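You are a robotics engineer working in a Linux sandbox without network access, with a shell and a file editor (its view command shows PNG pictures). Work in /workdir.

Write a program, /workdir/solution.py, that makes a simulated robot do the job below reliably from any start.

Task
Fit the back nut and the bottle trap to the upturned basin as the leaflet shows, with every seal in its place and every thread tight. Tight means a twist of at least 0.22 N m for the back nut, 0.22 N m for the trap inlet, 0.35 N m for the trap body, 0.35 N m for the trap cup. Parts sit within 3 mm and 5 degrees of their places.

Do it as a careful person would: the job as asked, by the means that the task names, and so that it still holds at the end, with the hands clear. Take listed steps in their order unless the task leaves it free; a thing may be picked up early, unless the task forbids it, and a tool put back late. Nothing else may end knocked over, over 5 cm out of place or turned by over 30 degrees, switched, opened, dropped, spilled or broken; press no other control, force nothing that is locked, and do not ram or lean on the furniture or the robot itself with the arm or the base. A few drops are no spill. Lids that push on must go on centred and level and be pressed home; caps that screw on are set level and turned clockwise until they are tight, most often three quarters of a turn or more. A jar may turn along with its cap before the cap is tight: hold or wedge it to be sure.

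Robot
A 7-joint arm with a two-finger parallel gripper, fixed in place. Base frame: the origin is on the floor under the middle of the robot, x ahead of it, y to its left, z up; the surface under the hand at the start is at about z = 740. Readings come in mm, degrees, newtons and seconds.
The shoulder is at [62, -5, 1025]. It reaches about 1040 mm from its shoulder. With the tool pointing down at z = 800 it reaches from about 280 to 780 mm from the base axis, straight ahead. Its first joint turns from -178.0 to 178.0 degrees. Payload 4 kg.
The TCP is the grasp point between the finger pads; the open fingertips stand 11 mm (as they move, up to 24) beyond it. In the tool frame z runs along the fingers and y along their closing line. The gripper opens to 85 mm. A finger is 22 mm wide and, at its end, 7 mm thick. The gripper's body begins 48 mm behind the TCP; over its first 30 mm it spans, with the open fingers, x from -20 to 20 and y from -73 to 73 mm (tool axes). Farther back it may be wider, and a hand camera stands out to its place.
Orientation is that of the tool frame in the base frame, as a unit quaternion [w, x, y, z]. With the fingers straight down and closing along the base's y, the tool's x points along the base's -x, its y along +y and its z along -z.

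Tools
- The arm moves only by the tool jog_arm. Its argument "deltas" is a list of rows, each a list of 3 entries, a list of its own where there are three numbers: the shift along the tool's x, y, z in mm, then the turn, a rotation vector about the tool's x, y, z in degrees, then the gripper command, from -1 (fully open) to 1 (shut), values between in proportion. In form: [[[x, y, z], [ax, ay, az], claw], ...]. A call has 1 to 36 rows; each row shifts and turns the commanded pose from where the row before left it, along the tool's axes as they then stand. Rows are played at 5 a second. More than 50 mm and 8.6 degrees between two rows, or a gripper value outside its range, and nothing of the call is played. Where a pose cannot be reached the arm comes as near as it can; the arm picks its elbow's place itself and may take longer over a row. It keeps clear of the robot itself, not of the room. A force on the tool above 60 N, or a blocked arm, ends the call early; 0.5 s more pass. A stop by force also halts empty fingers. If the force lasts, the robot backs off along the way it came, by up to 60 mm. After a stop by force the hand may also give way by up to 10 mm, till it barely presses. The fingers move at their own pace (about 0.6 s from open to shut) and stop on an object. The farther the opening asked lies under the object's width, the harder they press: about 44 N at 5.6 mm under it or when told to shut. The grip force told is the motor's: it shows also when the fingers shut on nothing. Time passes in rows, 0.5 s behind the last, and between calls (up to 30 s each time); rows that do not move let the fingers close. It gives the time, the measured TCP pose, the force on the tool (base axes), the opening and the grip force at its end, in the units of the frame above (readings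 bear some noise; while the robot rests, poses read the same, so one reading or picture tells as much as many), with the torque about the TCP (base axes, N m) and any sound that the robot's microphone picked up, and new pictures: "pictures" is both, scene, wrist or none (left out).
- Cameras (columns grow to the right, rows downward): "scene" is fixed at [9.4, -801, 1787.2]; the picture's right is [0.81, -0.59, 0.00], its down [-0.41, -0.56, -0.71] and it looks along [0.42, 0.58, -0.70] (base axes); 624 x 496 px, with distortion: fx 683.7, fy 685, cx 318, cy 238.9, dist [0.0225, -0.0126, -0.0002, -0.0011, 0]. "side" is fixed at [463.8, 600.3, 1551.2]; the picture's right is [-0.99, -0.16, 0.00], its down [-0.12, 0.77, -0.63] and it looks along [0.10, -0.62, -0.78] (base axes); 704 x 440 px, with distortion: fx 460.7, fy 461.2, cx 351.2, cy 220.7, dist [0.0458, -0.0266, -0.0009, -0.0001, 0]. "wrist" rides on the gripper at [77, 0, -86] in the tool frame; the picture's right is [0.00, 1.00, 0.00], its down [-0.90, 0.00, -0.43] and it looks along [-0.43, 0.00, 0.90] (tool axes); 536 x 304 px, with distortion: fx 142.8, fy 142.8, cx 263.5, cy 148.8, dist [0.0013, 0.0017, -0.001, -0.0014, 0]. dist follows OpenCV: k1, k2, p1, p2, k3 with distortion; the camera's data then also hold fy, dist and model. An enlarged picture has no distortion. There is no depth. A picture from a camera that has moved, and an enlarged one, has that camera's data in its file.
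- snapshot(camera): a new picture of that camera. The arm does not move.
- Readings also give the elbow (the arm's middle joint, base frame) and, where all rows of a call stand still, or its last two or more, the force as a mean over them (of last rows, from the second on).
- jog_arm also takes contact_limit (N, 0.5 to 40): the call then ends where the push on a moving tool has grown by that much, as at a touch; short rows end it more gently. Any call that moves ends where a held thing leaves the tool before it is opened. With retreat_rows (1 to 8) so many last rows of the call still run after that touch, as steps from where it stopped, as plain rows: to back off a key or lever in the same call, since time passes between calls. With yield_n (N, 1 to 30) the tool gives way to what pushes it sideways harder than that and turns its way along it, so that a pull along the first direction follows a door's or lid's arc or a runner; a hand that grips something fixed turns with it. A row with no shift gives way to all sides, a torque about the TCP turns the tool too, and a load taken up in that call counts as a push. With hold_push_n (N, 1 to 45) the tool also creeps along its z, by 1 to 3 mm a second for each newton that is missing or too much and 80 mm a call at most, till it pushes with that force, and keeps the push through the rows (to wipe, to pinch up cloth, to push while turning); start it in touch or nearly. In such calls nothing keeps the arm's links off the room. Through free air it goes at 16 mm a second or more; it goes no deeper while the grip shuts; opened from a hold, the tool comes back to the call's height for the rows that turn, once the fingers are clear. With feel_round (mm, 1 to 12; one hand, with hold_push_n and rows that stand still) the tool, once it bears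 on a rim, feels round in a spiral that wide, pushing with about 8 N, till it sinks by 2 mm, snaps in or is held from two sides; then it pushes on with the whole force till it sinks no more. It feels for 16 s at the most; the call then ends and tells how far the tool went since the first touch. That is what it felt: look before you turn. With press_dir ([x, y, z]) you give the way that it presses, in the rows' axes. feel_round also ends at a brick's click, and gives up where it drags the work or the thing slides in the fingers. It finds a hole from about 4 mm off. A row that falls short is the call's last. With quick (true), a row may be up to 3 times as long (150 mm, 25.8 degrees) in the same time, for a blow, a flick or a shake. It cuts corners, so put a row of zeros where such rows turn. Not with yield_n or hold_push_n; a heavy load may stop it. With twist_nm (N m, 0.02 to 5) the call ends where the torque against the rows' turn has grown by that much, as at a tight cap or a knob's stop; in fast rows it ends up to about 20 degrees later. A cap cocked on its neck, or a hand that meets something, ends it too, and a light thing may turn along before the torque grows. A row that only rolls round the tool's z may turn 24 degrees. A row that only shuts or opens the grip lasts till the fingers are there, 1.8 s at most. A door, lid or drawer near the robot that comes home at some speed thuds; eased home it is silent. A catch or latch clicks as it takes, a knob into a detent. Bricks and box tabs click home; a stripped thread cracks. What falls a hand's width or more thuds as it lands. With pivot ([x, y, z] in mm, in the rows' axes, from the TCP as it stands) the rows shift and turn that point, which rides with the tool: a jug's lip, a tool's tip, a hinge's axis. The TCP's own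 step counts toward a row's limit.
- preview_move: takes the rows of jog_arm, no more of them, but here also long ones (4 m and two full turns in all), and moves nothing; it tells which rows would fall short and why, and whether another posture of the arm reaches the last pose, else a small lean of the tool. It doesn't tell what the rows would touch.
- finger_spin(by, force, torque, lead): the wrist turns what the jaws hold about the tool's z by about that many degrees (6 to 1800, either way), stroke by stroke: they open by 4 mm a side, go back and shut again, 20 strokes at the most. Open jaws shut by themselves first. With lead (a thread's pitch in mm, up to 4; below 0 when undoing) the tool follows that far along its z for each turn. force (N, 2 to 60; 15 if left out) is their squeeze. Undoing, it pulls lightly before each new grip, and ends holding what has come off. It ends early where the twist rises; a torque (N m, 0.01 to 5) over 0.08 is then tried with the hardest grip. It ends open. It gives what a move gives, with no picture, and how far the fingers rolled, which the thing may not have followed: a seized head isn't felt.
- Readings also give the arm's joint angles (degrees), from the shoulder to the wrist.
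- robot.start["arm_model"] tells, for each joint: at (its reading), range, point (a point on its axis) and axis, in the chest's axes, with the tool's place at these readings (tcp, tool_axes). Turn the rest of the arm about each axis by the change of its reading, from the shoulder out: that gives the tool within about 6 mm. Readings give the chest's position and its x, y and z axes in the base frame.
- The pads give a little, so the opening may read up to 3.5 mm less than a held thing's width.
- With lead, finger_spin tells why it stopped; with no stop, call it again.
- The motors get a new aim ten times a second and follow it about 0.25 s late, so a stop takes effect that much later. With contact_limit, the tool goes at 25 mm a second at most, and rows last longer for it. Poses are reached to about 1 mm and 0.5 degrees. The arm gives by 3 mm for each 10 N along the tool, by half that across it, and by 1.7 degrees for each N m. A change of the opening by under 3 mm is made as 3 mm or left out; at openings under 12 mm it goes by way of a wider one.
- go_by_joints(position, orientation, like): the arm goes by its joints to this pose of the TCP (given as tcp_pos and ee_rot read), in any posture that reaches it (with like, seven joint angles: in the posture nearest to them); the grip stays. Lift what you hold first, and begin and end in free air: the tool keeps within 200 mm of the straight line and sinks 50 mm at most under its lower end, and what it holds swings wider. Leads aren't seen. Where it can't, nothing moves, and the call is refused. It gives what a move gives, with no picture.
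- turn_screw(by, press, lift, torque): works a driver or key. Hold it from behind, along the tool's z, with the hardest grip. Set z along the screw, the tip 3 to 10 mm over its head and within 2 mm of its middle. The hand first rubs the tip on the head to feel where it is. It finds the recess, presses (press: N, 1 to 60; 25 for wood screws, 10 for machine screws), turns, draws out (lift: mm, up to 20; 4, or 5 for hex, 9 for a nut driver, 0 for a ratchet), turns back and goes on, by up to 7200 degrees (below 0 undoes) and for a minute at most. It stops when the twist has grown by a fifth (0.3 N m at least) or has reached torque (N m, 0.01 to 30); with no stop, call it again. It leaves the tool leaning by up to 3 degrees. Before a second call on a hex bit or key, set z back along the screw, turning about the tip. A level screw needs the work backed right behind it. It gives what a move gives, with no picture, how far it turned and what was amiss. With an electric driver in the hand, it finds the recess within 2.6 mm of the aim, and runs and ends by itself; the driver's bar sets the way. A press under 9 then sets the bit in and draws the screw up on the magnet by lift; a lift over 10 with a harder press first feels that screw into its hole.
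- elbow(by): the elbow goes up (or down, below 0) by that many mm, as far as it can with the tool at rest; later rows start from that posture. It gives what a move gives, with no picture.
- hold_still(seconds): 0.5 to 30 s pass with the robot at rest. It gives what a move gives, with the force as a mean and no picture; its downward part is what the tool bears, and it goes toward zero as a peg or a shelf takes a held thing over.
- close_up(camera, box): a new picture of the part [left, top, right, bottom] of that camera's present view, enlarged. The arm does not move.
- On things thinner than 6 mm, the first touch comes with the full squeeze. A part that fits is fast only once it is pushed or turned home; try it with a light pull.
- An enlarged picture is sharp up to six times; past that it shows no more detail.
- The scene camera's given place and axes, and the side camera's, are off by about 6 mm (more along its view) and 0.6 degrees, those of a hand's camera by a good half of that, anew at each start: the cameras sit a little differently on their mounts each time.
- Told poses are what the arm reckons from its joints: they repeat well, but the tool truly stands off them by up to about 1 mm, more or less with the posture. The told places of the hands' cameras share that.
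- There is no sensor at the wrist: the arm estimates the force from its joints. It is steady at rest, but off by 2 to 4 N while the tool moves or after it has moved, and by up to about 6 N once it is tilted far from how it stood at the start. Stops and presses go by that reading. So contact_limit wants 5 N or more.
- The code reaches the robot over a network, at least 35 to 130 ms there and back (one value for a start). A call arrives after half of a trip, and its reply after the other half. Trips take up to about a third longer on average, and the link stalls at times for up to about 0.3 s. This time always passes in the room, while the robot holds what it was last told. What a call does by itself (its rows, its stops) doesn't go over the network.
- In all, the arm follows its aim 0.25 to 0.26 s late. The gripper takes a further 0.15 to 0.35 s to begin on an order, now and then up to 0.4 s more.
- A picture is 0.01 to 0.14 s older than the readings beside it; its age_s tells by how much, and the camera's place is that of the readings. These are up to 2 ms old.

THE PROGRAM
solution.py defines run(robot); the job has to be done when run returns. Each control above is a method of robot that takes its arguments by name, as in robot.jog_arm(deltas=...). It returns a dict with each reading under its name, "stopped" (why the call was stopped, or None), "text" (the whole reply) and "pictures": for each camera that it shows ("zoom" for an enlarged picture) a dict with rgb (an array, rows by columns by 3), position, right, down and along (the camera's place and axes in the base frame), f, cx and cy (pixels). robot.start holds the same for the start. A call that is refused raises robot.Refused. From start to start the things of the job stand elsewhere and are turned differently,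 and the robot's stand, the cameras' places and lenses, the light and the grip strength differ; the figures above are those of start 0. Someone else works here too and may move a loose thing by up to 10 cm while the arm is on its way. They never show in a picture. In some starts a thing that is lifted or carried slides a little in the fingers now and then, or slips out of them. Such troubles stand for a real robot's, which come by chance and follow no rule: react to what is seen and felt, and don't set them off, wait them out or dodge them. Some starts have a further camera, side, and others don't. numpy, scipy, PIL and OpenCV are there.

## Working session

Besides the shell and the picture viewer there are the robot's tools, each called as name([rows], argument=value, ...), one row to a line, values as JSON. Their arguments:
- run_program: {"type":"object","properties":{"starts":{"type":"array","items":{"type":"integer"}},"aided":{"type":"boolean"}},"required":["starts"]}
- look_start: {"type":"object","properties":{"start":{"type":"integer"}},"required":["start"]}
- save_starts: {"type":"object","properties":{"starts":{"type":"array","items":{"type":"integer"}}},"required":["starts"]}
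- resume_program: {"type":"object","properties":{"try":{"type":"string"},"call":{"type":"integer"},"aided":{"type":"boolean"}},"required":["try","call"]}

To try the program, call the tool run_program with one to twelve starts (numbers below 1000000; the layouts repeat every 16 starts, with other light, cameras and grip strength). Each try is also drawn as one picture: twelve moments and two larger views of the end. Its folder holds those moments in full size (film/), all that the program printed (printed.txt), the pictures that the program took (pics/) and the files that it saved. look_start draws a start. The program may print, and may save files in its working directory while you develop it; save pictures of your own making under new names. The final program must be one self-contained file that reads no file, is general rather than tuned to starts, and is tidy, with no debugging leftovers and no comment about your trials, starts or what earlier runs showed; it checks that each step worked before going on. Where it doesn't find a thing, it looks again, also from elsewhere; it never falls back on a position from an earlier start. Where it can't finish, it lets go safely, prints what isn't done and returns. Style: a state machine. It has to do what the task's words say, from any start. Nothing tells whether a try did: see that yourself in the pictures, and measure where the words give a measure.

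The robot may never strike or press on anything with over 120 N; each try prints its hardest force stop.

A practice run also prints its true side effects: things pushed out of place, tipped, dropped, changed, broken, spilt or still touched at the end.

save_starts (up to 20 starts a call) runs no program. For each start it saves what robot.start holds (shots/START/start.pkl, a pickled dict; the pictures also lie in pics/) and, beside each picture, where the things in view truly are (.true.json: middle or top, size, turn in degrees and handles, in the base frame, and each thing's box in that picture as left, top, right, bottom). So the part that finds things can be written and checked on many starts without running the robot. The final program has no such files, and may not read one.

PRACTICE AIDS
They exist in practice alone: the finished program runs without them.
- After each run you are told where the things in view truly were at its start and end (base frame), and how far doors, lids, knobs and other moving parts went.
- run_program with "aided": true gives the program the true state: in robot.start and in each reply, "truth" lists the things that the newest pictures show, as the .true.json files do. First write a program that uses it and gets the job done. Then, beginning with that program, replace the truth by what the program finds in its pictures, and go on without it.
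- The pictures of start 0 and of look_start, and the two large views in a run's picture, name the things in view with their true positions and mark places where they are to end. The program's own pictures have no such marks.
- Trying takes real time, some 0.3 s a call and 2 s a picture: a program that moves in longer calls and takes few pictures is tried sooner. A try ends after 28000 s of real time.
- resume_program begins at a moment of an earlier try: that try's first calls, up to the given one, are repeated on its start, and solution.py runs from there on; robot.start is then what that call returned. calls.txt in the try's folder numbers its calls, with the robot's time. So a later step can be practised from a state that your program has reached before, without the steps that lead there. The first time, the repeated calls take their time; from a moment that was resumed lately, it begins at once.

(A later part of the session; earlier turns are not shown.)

```bash
cd /workdir; cat src/g_job.py
```

```text
# ---------------------------------------------------------------- the job

# Rounds of pictures over the table: the camera's distance from the base, its height over the table,
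# its direction relative to outward, and the bearings at which it stops.
SURVEYS = ((630, 445, 90, (38, 16, -6, -26, -44)),
           (760, 400, 0, (-48, -28, -8, 12, 36)),
           (520, 420, -90, (62, 42, 22, 2, -18, -38, -58)))

# Views of the waste stub: the camera's direction relative to outward, the tool's lean,
# and where the stub is from the camera in the tool's axes.
CALIBRATION_VIEWS = ((90, 0, (0, 0, 135)), (90, 0, (-50, 90, 200)), (30, 0, (-30, -70, 150)), (-30, 0, (-30, 70, 150)),
                     (-90, 0, (-50, -90, 200)), (-90, 0, (0, 0, 135)), (-90, 20, (0, 0, 150)))

TRIES_PER_PART = 20


class Job:
    """The state machine. Each state is a method that returns the next one, or None at the end."""

    def __init__(self, robot):
        self.robot, self.room, self.arm = robot, Room(), Arm(robot)
        self.planner = Planner(self.room, self.arm)
        self.grasp = None
        self.staging = None
        self.pictures = []
        self.calibrated = self.tight = False
        self.surveys = self.tries = 0

    def run(self):
        state = self.begin
        while state:
            try:
                state = state()
            except (Trouble, self.robot.Refused) as trouble:
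                print(f'{self.part.name if self.part else "end"}: {state.__name__}: {trouble}')
                state = self.after_trouble(state)

    def after_trouble(self, state):
        self.tries += 1
        if state == self.finish or self.tries > TRIES_PER_PART + 3:
            return self.report
        return self.let_go if state == self.set_down else self.recover

    @property
    def waiting(self):
        return [part for part in LEAFLET_ORDER if part not in self.room.fitted]

    @property
    def part(self):
        return next(iter(self.waiting), None)

    # ------------------------------------------------------------ helpers

    def travel(self, goal):
        balls = laden_balls(self.part, self.grasp) if self.grasp else hand_balls(self.arm.opening)
        way = self.planner.route(goal, balls)
        if not way:
            raise Trouble('there is no clear way')
        self.arm.move(*way)
        self.arm.raise_elbow()
        if np.linalg.norm(self.arm.pose.p - goal.p) > 12 or angle_between(self.arm.pose.axis, goal.axis) > 4:
            raise Trouble('the arm fell short')
        self.check_grip()

    def check_grip(self):
        if self.grasp and not self.arm.holding(self.grasp.width):
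            raise Trouble('the fingers do not hold it')

    def on_the_stack(self):
        """Whether the held part is so far down on the stack that it cannot fall off."""
        foot = self.arm.pose @ self.grasp.tool.inv.p
        return np.linalg.norm(level(foot - self.room.basin.p)) < 12 and foot[2] < self.room.stack_top() - 6

    def look(self, point, radius, **options):
        """Close pictures of a point from three sides."""
        self.arm.grip(OPEN)
        pictures = []
        for pose in self.planner.views(point, 3, without=self.waiting, **options):
            self.travel(pose)
            pictures.append(self.arm.picture(point, radius))
        return pictures

    def examine(self, part, place):
        """Looks at a place for a part; the tall parts are alike in colour, so they are told apart by shape."""
        pictures = self.look(place, 58 if part.flat else 68)
        if len(pictures) > 1:
            self.room.recognise([part] if part.flat else [other for other in self.waiting if not other.flat], pictures, place)

    def close_on(self, grasp):
        """Shuts the fingers. A limp washer that buckles round its peg is let spring back and gripped anew."""
        buckles = self.part.limp and not grasp.pinch
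        for _ in range(4 if buckles else 1):
            self.arm.grip(grasp.opening)
            self.arm.grip(grasp.width - 3 * grasp.pinch if self.part.soft else grasp.width - 5.6 if buckles else 0)
            if self.arm.holding(grasp.width):
                break

    def release(self):
        """Opens the fingers; a squashed seal is let out by steps, so that it does not spring away."""
        grasp, self.grasp = self.grasp, None
        if grasp and self.part.soft and not grasp.pinch:
            for opening in np.arange(self.arm.width + 3.2, self.part.grip_width + 3, 3.2):
                self.arm.grip(opening)
        self.arm.grip(grasp.opening if grasp else self.arm.width + 6)

    def rise_clear(self, height):
        """Goes straight up until the fingertips are over a height."""
        rise = max(height + 12 - lowest(hand_balls(self.arm.width), self.arm.pose), 0)
        self.arm.move(within_reach(self.arm.pose.moved(rise * Z)), step=15)

    def parking(self):
        """A pose well above everything, at the arm's present bearing."""
        bearing = np.clip(heading(self.arm.pose.p), -60, 60)
        return Pose(480 * towards(bearing) + (self.room.table + 360) * Z, hand(bearing + 90))

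    def over_stack(self, height, width, yaws=BEARINGS):
        """The handiest upright pose on the stack's axis with the fingertips at a height."""
        anchor = level(self.room.basin.p) + height * Z
        return min((tool_at(anchor, towards(yaw), -Z, width) for yaw in yaws), key=self.planner.effort)

    def reach_down(self, height, opening, bearing, force):
        """Lowers the fingers astride the stack, along a bearing, to a height. Returns how far a touch held them back."""
        self.arm.grip(opening)
        tool = self.over_stack(height, opening, (bearing, bearing + 180))
        hover = tool.moved((self.room.stack_top() + 20 - height) * Z)
        self.travel(hover)
        self.arm.settle(hover)
        return self.arm.feel(tool, force)

    # ------------------------------------------------------------ states: getting to know the room

    def begin(self):
        self.arm.grip(OPEN)
        self.arm.unwind(self.parking())
        return self.survey

    def survey(self):
        """Takes a round of pictures, another round each time, and finds the large things in them."""
        radius, height, yaw, bearings = SURVEYS[self.surveys % len(SURVEYS)]
        self.surveys += 1
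        self.arm.grip(OPEN)
        self.pictures = []
        for bearing in bearings:
            R = hand(bearing + yaw)
            self.travel(within_reach(Pose(radius * towards(bearing) + (self.room.table + height) * Z - R @ self.arm.mount.p, R)))
            self.pictures.append(self.arm.wide_picture())
        if self.calibrated:
            return self.search
        self.room.find_basin(self.pictures)
        if self.room.basin:
            self.room.find_leaflet(self.pictures)
        if not self.room.leaflet:
            raise Trouble('the basin and the leaflet are not in the pictures')
        return self.calibrate

    def calibrate(self):
        """Finds the waste stub exactly, and with it how the camera sits on its mount."""
        top = self.room.basin.p + STUB_TOP * Z
        pictures, sightings = [], []
        for yaw, lean, offset in CALIBRATION_VIEWS:
            R = hand(heading(top) + yaw, lean * np.cross(unit(level(top)), Z))
            self.travel(within_reach(Pose(top - R @ (offset + self.arm.mount.p), R)))
            picture = self.arm.picture(top, 46)
            poses = search(STUB_BORE, [Pose(top)], [picture], box(24, 1.2, range(-20, 21, 4)), 1.2, 2)
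            pose, share = best_fit(STUB_BORE, poses, [picture], UPRIGHT, (2, 1.2, 0.8, 0.6), 1.5)
            if share > 0.4:
                pictures.append(picture)
                sightings.append(pose.p)
                top = top + level(np.median(sightings, axis=0) - top)
        if len(pictures) < 5:
            raise Trouble('the waste stub is not clear in the pictures')
        top = calibrate(pictures, sightings, top[2])[0]
        top, correction, misfit = calibrate(pictures, sightings, self.touch_stub(top))
        if misfit > 0.7:
            raise Trouble('the views of the waste stub do not agree')
        self.arm.correction, self.room.table, self.calibrated = correction, top[2] - STUB_TOP, True
        self.room.basin = Pose(top - STUB_TOP * Z, self.room.basin.R)
        for picture in self.pictures:
            picture.pose = picture.pose @ correction
        self.room.find_leaflet(self.pictures)
        return self.search

    def touch_stub(self, top):
        """The height of the stub's rim, by a touch with both fingertips."""
        self.arm.grip(32)
        hover = tool_at(top + 12 * Z, unit(level(top)), -Z, 32)
        hover = min((hover, hover.turned(180 * Z, hover.p)), key=self.planner.effort)
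        self.travel(hover)
        self.arm.settle(hover)
        short = self.arm.feel(hover.moved(-22 * Z))
        height = self.arm.pose.p[2] - tip(self.arm.width)
        self.arm.move(hover)
        if not 2 < short < 18:
            raise Trouble('the waste stub is not where it was seen')
        return height

    def search(self):
        """Takes a close look at the likely places of each part whose place is not known."""
        self.room.find_board(self.pictures)
        seen = []
        for part in sorted(self.waiting, key=lambda part: not part.flat):
            if part not in self.room.loose:
                for place in self.room.likely_places(part, self.pictures)[:5]:
                    if part.flat or all(np.linalg.norm(place - other) > 30 for other in seen):
                        self.examine(part, place)
                        seen += [] if part.flat else [place]
                    if part in self.room.loose:
                        break
        if self.part in self.room.loose:
            return self.find
        self.tries += 2
        return self.check if self.tries <= TRIES_PER_PART else self.finish

    # ------------------------------------------------------------ states: taking a part

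    def find(self):
        """Looks afresh at the place where the part was last known to be."""
        if self.tries > TRIES_PER_PART:
            return self.finish
        if self.part in self.room.loose:
            self.examine(self.part, self.room.loose.pop(self.part) @ self.part.middle)
        if self.part not in self.room.loose:
            return self.survey
        self.surveys = 0
        stubborn = len(self.planner.failed) % 4 == 3
        if self.part.limp and self.room.on_peg(self.part) and (self.part.thin or stubborn):
            return self.unseat
        return self.nudge if stubborn and not self.room.threaded(self.part) else self.pick

    def nudge(self):
        """Pushes a part that cannot be taken where it lies a little way aside."""
        poses = None if self.room.threaded(self.part) else self.planner.nudge(self.part)
        if not poses:
            raise Trouble('there is no way to take it')
        self.planner.failed.append(poses[1])
        self.arm.grip(0)
        self.travel(poses[0])
        if self.arm.feel(poses[1]) < 5:
            self.arm.feel(poses[2], 10)
        self.room.loose[self.part] = self.room.loose[self.part].moved(0.7 * level(self.arm.pose.p - poses[1].p))
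        self.arm.move(self.arm.pose.moved(poses[0].p - poses[1].p), step=15)
        self.tries += 1
        return self.find

    def unseat(self):
        """A limp seal on its peg offers no hold, so a fingertip first lifts one side onto the peg."""
        poses = self.planner.scoop(self.part)
        if not poses:
            raise Trouble('there is no room to lift its edge')
        self.arm.grip(30)
        self.travel(poses[0])
        self.arm.settle(poses[0])
        if self.arm.feel(poses[1]) > 3:
            raise Trouble('the finger met something on the way down')
        self.arm.settle(poses[1])
        self.arm.move(*poses[2:-1], step=5)
        self.arm.move(poses[-1], step=15)
        self.tries += 1
        return self.find

    def pick(self):
        part = self.part
        grasp, self.staging = self.planner.grasp_to_fit(part), None
        if not grasp:
            grasp, self.staging = self.planner.grasp_to_shift(part)
        if not grasp:
            return self.nudge
        self.arm.grip(grasp.opening)
        self.travel(approach(part, self.room.loose[part], grasp)[0])
        picture = self.arm.picture(self.room.loose[part] @ part.middle, 52)
        if not self.room.confirm(part, picture, self.arm.pose, self.arm.width):
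            raise Trouble('it is no longer where it was seen')
        hover, tool = approach(part, self.room.loose[part], grasp)
        self.planner.failed.append(tool)
        self.arm.settle(hover)
        if self.arm.feel(tool.moved(-Z if part.height < 6 else 0 * Z), 8) > 3.5:
            self.arm.move(hover, step=15)
            raise Trouble('the fingers met something on the way in')
        self.close_on(grasp)
        self.grasp, self.tight = grasp, False
        del self.room.loose[part]
        self.check_grip()
        self.arm.move(self.arm.pose.moved(25 * Z), step=8)
        self.check_grip()
        self.planner.failed.pop()
        return self.set_down if self.staging else self.carry

    def set_down(self):
        """Puts the held part on the table: as planned, or upright at the nearest free spot."""
        part = self.part
        pose = self.staging or self.planner.put_down(part, self.grasp, self.planner.free_spots(part, self.arm.pose.p), [np.eye(3)])[1]
        if not pose:
            raise Trouble('there is no place to set it down')
        tool = pose @ self.grasp.tool
        self.travel(tool.moved(18 * Z))
        self.arm.settle(tool.moved(18 * Z))
        self.arm.feel(tool.moved(-4 * Z), 6)
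        self.release()
        self.room.loose[part] = pose
        self.arm.move(self.arm.pose.moved(-50 * tool.axis), step=15)
        self.tries += 1
        return self.find

    # ------------------------------------------------------------ states: fitting a part

    def carry(self):
        """Brings the part over the stack and looks how it sits in the fingers now."""
        self.travel(self.poses_on_stack()[0])
        self.arm.settle(self.poses_on_stack()[0])
        held = self.arm.pose @ self.grasp.tool.inv
        picture = self.arm.picture(held @ self.part.middle, 45)
        held = self.room.in_hand(self.part, held, picture, self.arm.pose, self.arm.width)
        if not held:
            raise Trouble('it is not seen in the fingers')
        self.grasp = replace(self.grasp, tool=held.inv @ self.arm.pose)
        return self.place

    def poses_on_stack(self):
        poses = self.planner.put_on(self.part, self.grasp)
        if not poses:
            raise Trouble('it cannot be put on as it is held')
        return poses

    def place(self):
        """Lowers the part until it bears, and lets go. One that stops short is helped to find its way by feel."""
        part = self.part
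        hover, tool = self.poses_on_stack()
        if self.grasp.pinch:
            slack = part.pinch_level / 2 or np.inf
        else:
            slack = 10 if part.flat and not part.torque else 3.5
        self.arm.move(hover, step=10)
        self.arm.settle(hover)
        self.arm.feel(tool.moved(-3 * Z))
        if self.arm.pose.p[2] > tool.p[2] + slack:
            self.arm.feel_round()
            self.arm.feel(tool.moved(-3 * Z))
        short = self.arm.pose.p[2] > tool.p[2] + slack
        if short and not self.grasp.pinch and not self.on_the_stack():
            self.arm.move(self.arm.pose.moved((hover.p[2] - self.arm.pose.p[2]) * Z), step=8)
            self.tries += 1
            return self.carry if self.tries % 3 else self.recover
        self.release()
        if part.torque and not short:
            return self.tighten
        self.rise_clear(self.room.stack_top() + part.height)
        return self.check

    def tighten(self):
        part = self.part
        foot = self.room.goal(part).p[2] + part.run_in
        self.arm.grip(part.grip_width + 14)
        tool = self.over_stack(foot + part.grip_level, part.grip_width)
        if np.linalg.norm(level(self.arm.pose.p - tool.p)) > 20:
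            self.travel(tool.moved(35 * Z))
        self.arm.move(tool, step=8)
        self.arm.settle(tool)
        turned = 0
        for _ in range(4):
            degrees, self.tight = self.arm.spin(part.torque)
            turned += degrees
            if self.tight or turned > 1800:
                break
        if self.tight:
            self.arm.grip(part.grip_width + 14)
            self.arm.move(Pose(self.arm.pose.p, turn(20 * Z) @ tool.R))
            self.arm.heave()
        self.arm.grip(part.grip_width + 14)
        self.rise_clear(foot + part.height)
        self.tries += not self.tight
        return self.check

    def check(self):
        """Looks at the stack to see whether the part is on it, and how."""
        part, goal = self.part, self.room.goal(self.part)
        pose = self.room.on_stack(part, self.look(goal @ part.middle + 10 * Z, 55, distance=200, slant=40))
        if pose is None:
            return self.survey
        offset, proud = np.linalg.norm(level(pose.p - goal.p)), pose.p[2] - goal.p[2]
        centred = offset < 3 and pose.tilt < (10 if proud < 1 else 5)
        if centred and proud < 2.8 and (self.tight or not part.torque):
            self.room.fitted[part] = goal
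            self.tight, self.tries, self.surveys, self.planner.failed = False, 0, 0, []
            return self.find if self.part else self.finish
        self.tries += 1
        self.room.loose[part] = pose
        if self.tries > TRIES_PER_PART:
            return self.finish
        if centred and part.torque and proud < part.run_in + 3:
            del self.room.loose[part]
            return self.tighten
        if part.torque or not part.flat or pose.tilt > 50 or offset > 14 or self.tries % 8 == 0:
            return self.pick
        return self.press if offset < 1.5 or self.tries % 3 == 1 else self.centre

    def centre(self):
        """Closes the fingers round a ring that lies askew on the stack, and draws its low side up and in."""
        part = self.part
        pose, width = self.room.loose.pop(part), 2 * part.radius
        low, seat = (pose @ part.skin)[:, 2].min(), self.room.goal(part).p[2]
        bearing = heading(pose.p - self.room.basin.p) + 50 * (-1) ** self.tries * (low < seat - 3)
        self.reach_down(np.clip(seat + 1, low - 3, low) + tip(width) - tip(width + 26), width + 26, bearing, 8)
        for room in (8, 4, 0):
            self.arm.grip(width + room)
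        self.arm.move(self.arm.pose.moved(12 * Z), step=2)
        self.arm.grip(width + 10)
        self.rise_clear(self.room.stack_top() + part.height)
        return self.check

    def press(self):
        """Pushes a jammed ring down on both sides, with the fingers wider apart each time until they pass the neck."""
        part = self.part
        pose = self.room.loose.pop(part)
        for opening in 2 * part.bore + np.array([-0.5, 1.3, 3, 5]):
            short = self.reach_down(self.room.goal(part).p[2] + part.height, opening, heading(pose.axis), 24)
            self.arm.grip(opening + 8)
            self.rise_clear(self.room.stack_top() + part.height)
            if short < 3:
                break
        return self.check

    # ------------------------------------------------------------ states: troubles and the end

    def recover(self):
        """After a trouble: what is still held is set down; what is not is looked for."""
        if self.grasp and self.arm.holding(self.grasp.width) and not self.on_the_stack():
            self.staging = None
            return self.set_down
        return self.let_go

    def let_go(self):
        """Opens the fingers and backs away; then looks for the part under the hand, or on the stack if that is near."""
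        held, place = self.grasp, self.arm.pose.p
        self.release()
        self.arm.move(within_reach(self.arm.pose.moved(-40 * self.arm.pose.axis)), step=15)
        if self.arm.contorted():
            self.rise_clear(self.room.table + 330)
            self.arm.unwind(self.parking())
        if not self.calibrated:
            return self.survey if self.tries <= TRIES_PER_PART else self.finish
        if (held or self.part not in self.room.loose) and np.linalg.norm(level(place - self.room.basin.p)) < 100:
            return self.check
        if held:
            self.room.loose[self.part] = self.room.resting(self.part, np.eye(3), place + 15 * self.arm.pose.axis)
        return self.find

    def finish(self):
        self.travel(self.parking())
        return self.report

    def report(self):
        print('Not done: ' + ', '.join(part.name for part in self.waiting) if self.waiting else 'The trap is fitted.')


def run(robot):
    Job(robot).run()
```

```bash
cd /workdir; cat src/a_geometry.py src/b_things.py
```

```text
"""Fits the back nut and the bottle trap to the upturned basin.

The hand camera finds each part by fitting a solid model to the edges in its pictures. A state
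machine then takes the parts in the leaflet's order: find, grasp, place, tighten, check.
Lengths are in mm and angles in degrees.
"""
import copy
import itertools
from dataclasses import dataclass, replace
from functools import cached_property

import cv2
import numpy as np
from scipy.optimize import least_squares
from scipy.spatial.transform import Rotation

# ---------------------------------------------------------------- geometry

X, Y, Z = np.eye(3)


def unit(v):
    return v / (np.linalg.norm(v, axis=-1, keepdims=True) + 1e-9)


def level(v):
    return v * (1, 1, 0)


def wrap(angle):
    return (angle + 180) % 360 - 180


def turn(vector):
    return Rotation.from_rotvec(vector, degrees=True).as_matrix()


def heading(v):
    return np.degrees(np.arctan2(v[1], v[0]))


def towards(angle):
    return turn(angle * Z)[:, 0]


def angle_between(a, b):
    return np.degrees(np.arccos(np.clip(unit(a) @ unit(b), -1, 1)))


def swing(a, b):
    """Rotation vector of the shortest turn from direction a to direction b."""
    return unit(np.cross(a, b)) * angle_between(a, b)


def spaced(start, end, step):
    return np.linspace(start, end, max(2, int(np.linalg.norm(np.subtract(end, start)) / step) + 2))


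def grid(centre, half, step):
    """Points on a level square; the rows run along x and the columns along y."""
    ticks = np.arange(-(half // step), half // step + 1) * step
    return centre + ticks[:, None, None] * X + ticks[None, :, None] * Y


def box(half, step, heights=(0,)):
    """Shifts to the points of a level square round the origin, at each of some heights."""
    return grid(np.zeros(3), half, step) + np.reshape(heights, (-1, 1, 1, 1)) * Z


class Pose:
    """A rigid transform with position p and rotation matrix R."""

    def __init__(self, p=(0, 0, 0), R=np.eye(3)):
        self.p, self.R = np.array(p, float), np.array(R, float)

    def __matmul__(self, other):
        if isinstance(other, Pose):
            return Pose(self @ other.p, self.R @ other.R)
        return np.asarray(other) @ self.R.T + self.p

    @cached_property
    def inv(self):
        return Pose(-self.p @ self.R, self.R.T)

    @property
    def axis(self):
        return self.R[:, 2]

    @property
    def tilt(self):
        return angle_between(self.axis, Z)

    def moved(self, shift):
        return Pose(self.p + shift, self.R)

    def turned(self, vector, pivot):
        R = turn(vector)
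        return Pose(pivot + R @ (self.p - pivot), R @ self.R)


def spokes(radius, step):
    a = spaced(0, 2 * np.pi, min(step / radius, 0.5))[1:]
    return np.c_[np.cos(a), np.sin(a), 0 * a]


class Solid:
    @cached_property
    def ball(self):
        """Centre and radius of a ball that holds the solid."""
        points = self.skin(10)
        centre = (points.min(0) + points.max(0)) / 2
        return centre, np.linalg.norm(points - centre, axis=1).max() + 1


class Lathe(Solid):
    """A solid turned about the z axis of its pose from a closed profile of (radius, height) corners."""

    def __init__(self, *profile, pose=Pose()):
        self.pose = pose
        self.corners = np.array([complex(*corner) for corner in profile])
        self.sides = np.roll(self.corners, -1) - self.corners

    def gap(self, points):
        q = self.pose.inv @ points
        w = (np.hypot(q[..., 0], q[..., 1]) + 1j * q[..., 2])[..., None] - self.corners
        along = w / self.sides
        distance = np.abs(w - np.clip(along.real, 0, 1) * self.sides).min(-1)
        crossed = ((w.imag > 0) != (w.imag > self.sides.imag)) & (along.imag * self.sides.imag > 0)
        return np.where(crossed.sum(-1) % 2, -distance, distance)

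    def edges(self, eye, step):
        """Points and tangents of the sharp rims, and of the outline as seen from eye."""
        eye = self.pose.inv @ eye
        points, tangents = [], []
        for corner, side, before in zip(self.corners, self.sides, np.roll(self.sides, 1)):
            if corner.real:
                outward = spokes(corner.real, step)
                sight = outward @ eye + 1j * eye[2] - corner
                kept = (abs(np.angle(side / before, deg=True)) > 50) | ((sight / side).imag * (sight / before).imag < 0)
                points.append(corner.real * outward[kept] + corner.imag * Z)
                tangents.append(np.cross(Z, outward[kept]))
            if side.imag > max(2, abs(side.real) / 2):
                grazing = (corner.real + (eye[2] - corner.imag) * side.real / side.imag) / (np.linalg.norm(level(eye)) + 1e-6)
                for half in np.degrees(np.arccos([grazing])) * (-1, 1) if abs(grazing) < 0.7 else ():
                    start, line = (w.real * towards(heading(eye) + half) + w.imag * Z for w in (corner, side))
                    points.append(spaced(start, start + line, step))
                    tangents.append(np.broadcast_to(unit(line), points[-1].shape))
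        return self.pose @ np.vstack(points), np.vstack(tangents) @ self.pose.R.T

    def skin(self, step):
        section = np.concatenate([spaced(a, a + side, step)[:-1] for a, side in zip(self.corners, self.sides)])
        return self.pose @ np.vstack([w.real * spokes(w.real, step) + w.imag * Z for w in section if w.real > 1])


def tube(outer, inner, bottom, top, pose=Pose()):
    return Lathe((inner, bottom), (outer, bottom), (outer, top), (inner, top), pose=pose)


@dataclass
class Block(Solid):
    """A box between two corners in the frame of its pose."""
    low: tuple
    high: tuple
    pose: Pose = Pose()

    def gap(self, points):
        q = self.pose.inv @ points
        excess = np.maximum(q - self.high, self.low - q)
        return np.linalg.norm(np.maximum(excess, 0), axis=-1) + np.minimum(excess.max(-1), 0)

    def edges(self, eye, step):
        corners = np.array(list(itertools.product(*zip(self.low, self.high))), float)
        lines = [spaced(a, b, step) for a, b in itertools.combinations(corners, 2) if np.count_nonzero(a - b) == 1]
        tangents = [np.broadcast_to(unit(line[-1] - line[0]), line.shape) for line in lines]
        return self.pose @ np.vstack(lines), np.vstack(tangents) @ self.pose.R.T

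    def skin(self, step):
        q = np.array(list(itertools.product(*(spaced(a, b, step) for a, b in zip(self.low, self.high)))))
        return self.pose @ q[(np.isclose(q, self.low) | np.isclose(q, self.high)).any(1)]


def gap(solids, pose, points):
    """Signed distance from points to solids that stand at pose."""
    local = pose.inv @ points
    return np.minimum.reduce([solid.gap(local) for solid in solids])


def skin(solids, step):
    return np.vstack([solid.skin(step) for solid in solids])


def outline(solids, pose, eye, step, screens=()):
    """Points and tangents of the edges seen from eye; screens are other (solids, pose) in the way."""
    points, tangents = map(np.vstack, zip(*(solid.edges(pose.inv @ eye, step) for solid in solids)))
    points, tangents = pose @ points, tangents @ pose.R.T
    rays = points[:, None] + unit(eye - points)[:, None] * np.r_[1:5, 5:75:2.5][:, None]
    seen = np.all([gap(*body, rays).min(1) > -0.2 for body in [(solids, pose), *screens]], axis=0)
    return points[seen], tangents[seen]


# ---------------------------------------------------------------- the things of the job

@dataclass(frozen=True)
class Paint:
    """A colour relative to the basin's white: shares of red, green and blue, and a range of brightness."""
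    shares: tuple = (0.335, 0.335, 0.33)
    spread: float = 0.045
    darkest: float = 0.15
    brightest: float = 9.0

    def likeness(self, rgb):
        distance = np.linalg.norm(rgb / (rgb.sum(-1, keepdims=True) + 1e-3) - self.shares, axis=-1)
        bright = rgb.max(-1)
        return np.exp(-0.5 * (distance / self.spread) ** 2) * (bright > self.darkest) * (bright < self.brightest)


CHROME = Paint(darkest=0.05)
BRASS = Paint((0.49, 0.375, 0.135), 0.055)
WOOD = Paint((0.42, 0.34, 0.24), 0.04)


@dataclass(frozen=True, eq=False)
class Part:
    """A part in its own frame: the origin is the middle of its foot as it is fitted, and z points up."""
    name: str
    solids: tuple
    paint: Paint
    seat: float                 # height of its foot over the table once it is fitted
    grip_width: float           # its width where the fingers take it from above
    grip_level: float           # height of the fingertips over its foot in that grasp
    clarity: float              # the share of its outline that shows as edges in a close picture
    two_way: bool = False       # either face may be up
    torque: float = 0           # N m with which it is screwed tight; 0 for a loose fit
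    run_in: float = 0           # how far its thread draws it down
    soft: bool = False          # it is carried squashed
    limp: bool = False          # off its peg it keeps its shape only if it is pinched by its wall
    thin: bool = False          # even on its peg it cannot be taken from outside

    @cached_property
    def corners(self):
        return self.solids[0].corners

    @cached_property
    def height(self):
        return self.corners.imag.max()

    @cached_property
    def radius(self):
        return self.corners.real.max()

    @cached_property
    def bore(self):
        return self.corners.real.min()

    @cached_property
    def middle(self):
        return self.height / 2 * Z

    @cached_property
    def skin(self):
        return skin(self.solids, 5)

    @cached_property
    def flat(self):
        return self.height < self.radius

    @cached_property
    def pinch_level(self):
        """How far its foot stands out beyond the fingertips when its wall is pinched."""
        return self.height - 4.5 if self.height > 6 else 0

    @cached_property
    def wall(self):
        """Points inside its wall, which show its colour from any side."""
        radius = (self.radius + self.bore) / 2
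        return radius * spokes(radius, 3) + self.middle


OUTLET_LEVEL, OUTLET_REACH = 35.0, 50.0
BODY_TURNS = 911.3              # degrees from where the body is set on to where it ends,
BODY_TURNS_PER_NEWTON = 0.24    # and the further degrees by which each newton of grip presses its seal

BLACK = Part('black washer', (tube(28, 21, 0, 8),), Paint(darkest=0.1, brightest=0.36), 70, 55, 0.5, 0.48,
             two_way=True, limp=True)
WHITE = Part('white washer', (tube(28, 21, 0, 4),), Paint(darkest=0.72), 78, 55, 0, 0.6, two_way=True)
NUT = Part('back nut', (Lathe((20.6, 0), (28.2, 0), (28.2, 2.5), (26.6, 3), (26.6, 15), (20.6, 15)),),
           BRASS, 82, 54, 4, 0.28, torque=0.5, run_in=7)
BLUE = Part('blue seal', (Lathe((12.4, 0), (15, 0), (16.5, 7), (19.4, 7), (19.4, 11), (12.4, 11)),),
            Paint((0.17, 0.29, 0.54), 0.08), 108, 38, 5.5, 0.5, soft=True)
INLET = Part('trap inlet', (Lathe((21, 0), (26.8, 0), (26.8, 19), (16, 20), (16, 47), (12.8, 47), (12.8, 14), (21, 14)),),
             CHROME, 103, 54, 5, 0.31, torque=0.5, run_in=7)
RED = Part('red seal', (tube(22, 16.6, 0, 5),), Paint((0.58, 0.23, 0.19), 0.07), 123, 43, 0, 0.5,
           two_way=True, limp=True, thin=True)
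BODY = Part('trap body', (Lathe((16.5, 0), (27.5, 1), (27.5, 55), (24, 55), (24, 70), (21.2, 70), (21.2, 29)),
                          tube(14.7, 12.5, 24, OUTLET_REACH, Pose(OUTLET_LEVEL * Z, turn(90 * Y)))),
            CHROME, 128, 47.5, 56.5, 0.2, torque=0.5, run_in=5)
DIP = Part('dip tube', (tube(16, 13.4, 0, 60),), Paint(darkest=0.55), 157, 31.5, 42, 0.6, two_way=True)
GREEN = Part('green seal', (tube(29, 25, 0, 4),), Paint((0.24, 0.46, 0.3), 0.055), 183, 57, 0, 0.5,
             two_way=True, limp=True, thin=True)
CUP = Part('trap cup', (Lathe((25, 0), (29.1, 0), (29.1, 37), (24.5, 45.5), (0, 48), (0, 44), (25, 40)),),
           CHROME, 187, 58, 20, 0.2, torque=0.5, run_in=5)
LEAFLET_ORDER = (BLACK, WHITE, NUT, BLUE, INLET, RED, BODY, DIP, GREEN, CUP)

STUB_TOP = 114.7
STUB_BORE = (tube(16.2, 0, 0, 0.01),)
STUB = tube(20.5, 16.2, 70, STUB_TOP)
CLAMPS = tuple(Block((115, -11.5, 0), (154.5, 11.5, 37), Pose(R=turn(angle * Z))) for angle in (45, 135, 225, 315))
BASIN_MARKS = (tube(128, 0, 0, 4), STUB)
BASIN = (Lathe((0, 0), (128, 0), (128, 5), (122, 6), (114, 33), (92, 57), (52, 70), (0, 70)), STUB, *CLAMPS)
SHEET = Block((0, -210, -297), (1, 210, 0), Pose((38, 0, 265), turn(26.8 * Y)))
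LEAFLET = (Block(SHEET.low, (12, 210, 0), SHEET.pose), Block((-96, -210, 0), (96, 210, 3)))
BOARD_TOP, PEDESTAL_TOP = 12.0, 20.0
PEDESTALS = {BLACK: (-90, -50, 0), WHITE: (0, 50, 0), RED: (-90, 50, 0), GREEN: (90, -50, 0)}
BOARD = (Block((-130, -90, 0), (130, 90, 12)),
         *(Lathe((0, 12), (ring.radius - 2.4, 12), (ring.radius - 2.4, 20), (ring.bore - 2.6, 20), (ring.bore - 2.6, 23),
                 (0, 23), pose=Pose(place)) for ring, place in PEDESTALS.items()))
```

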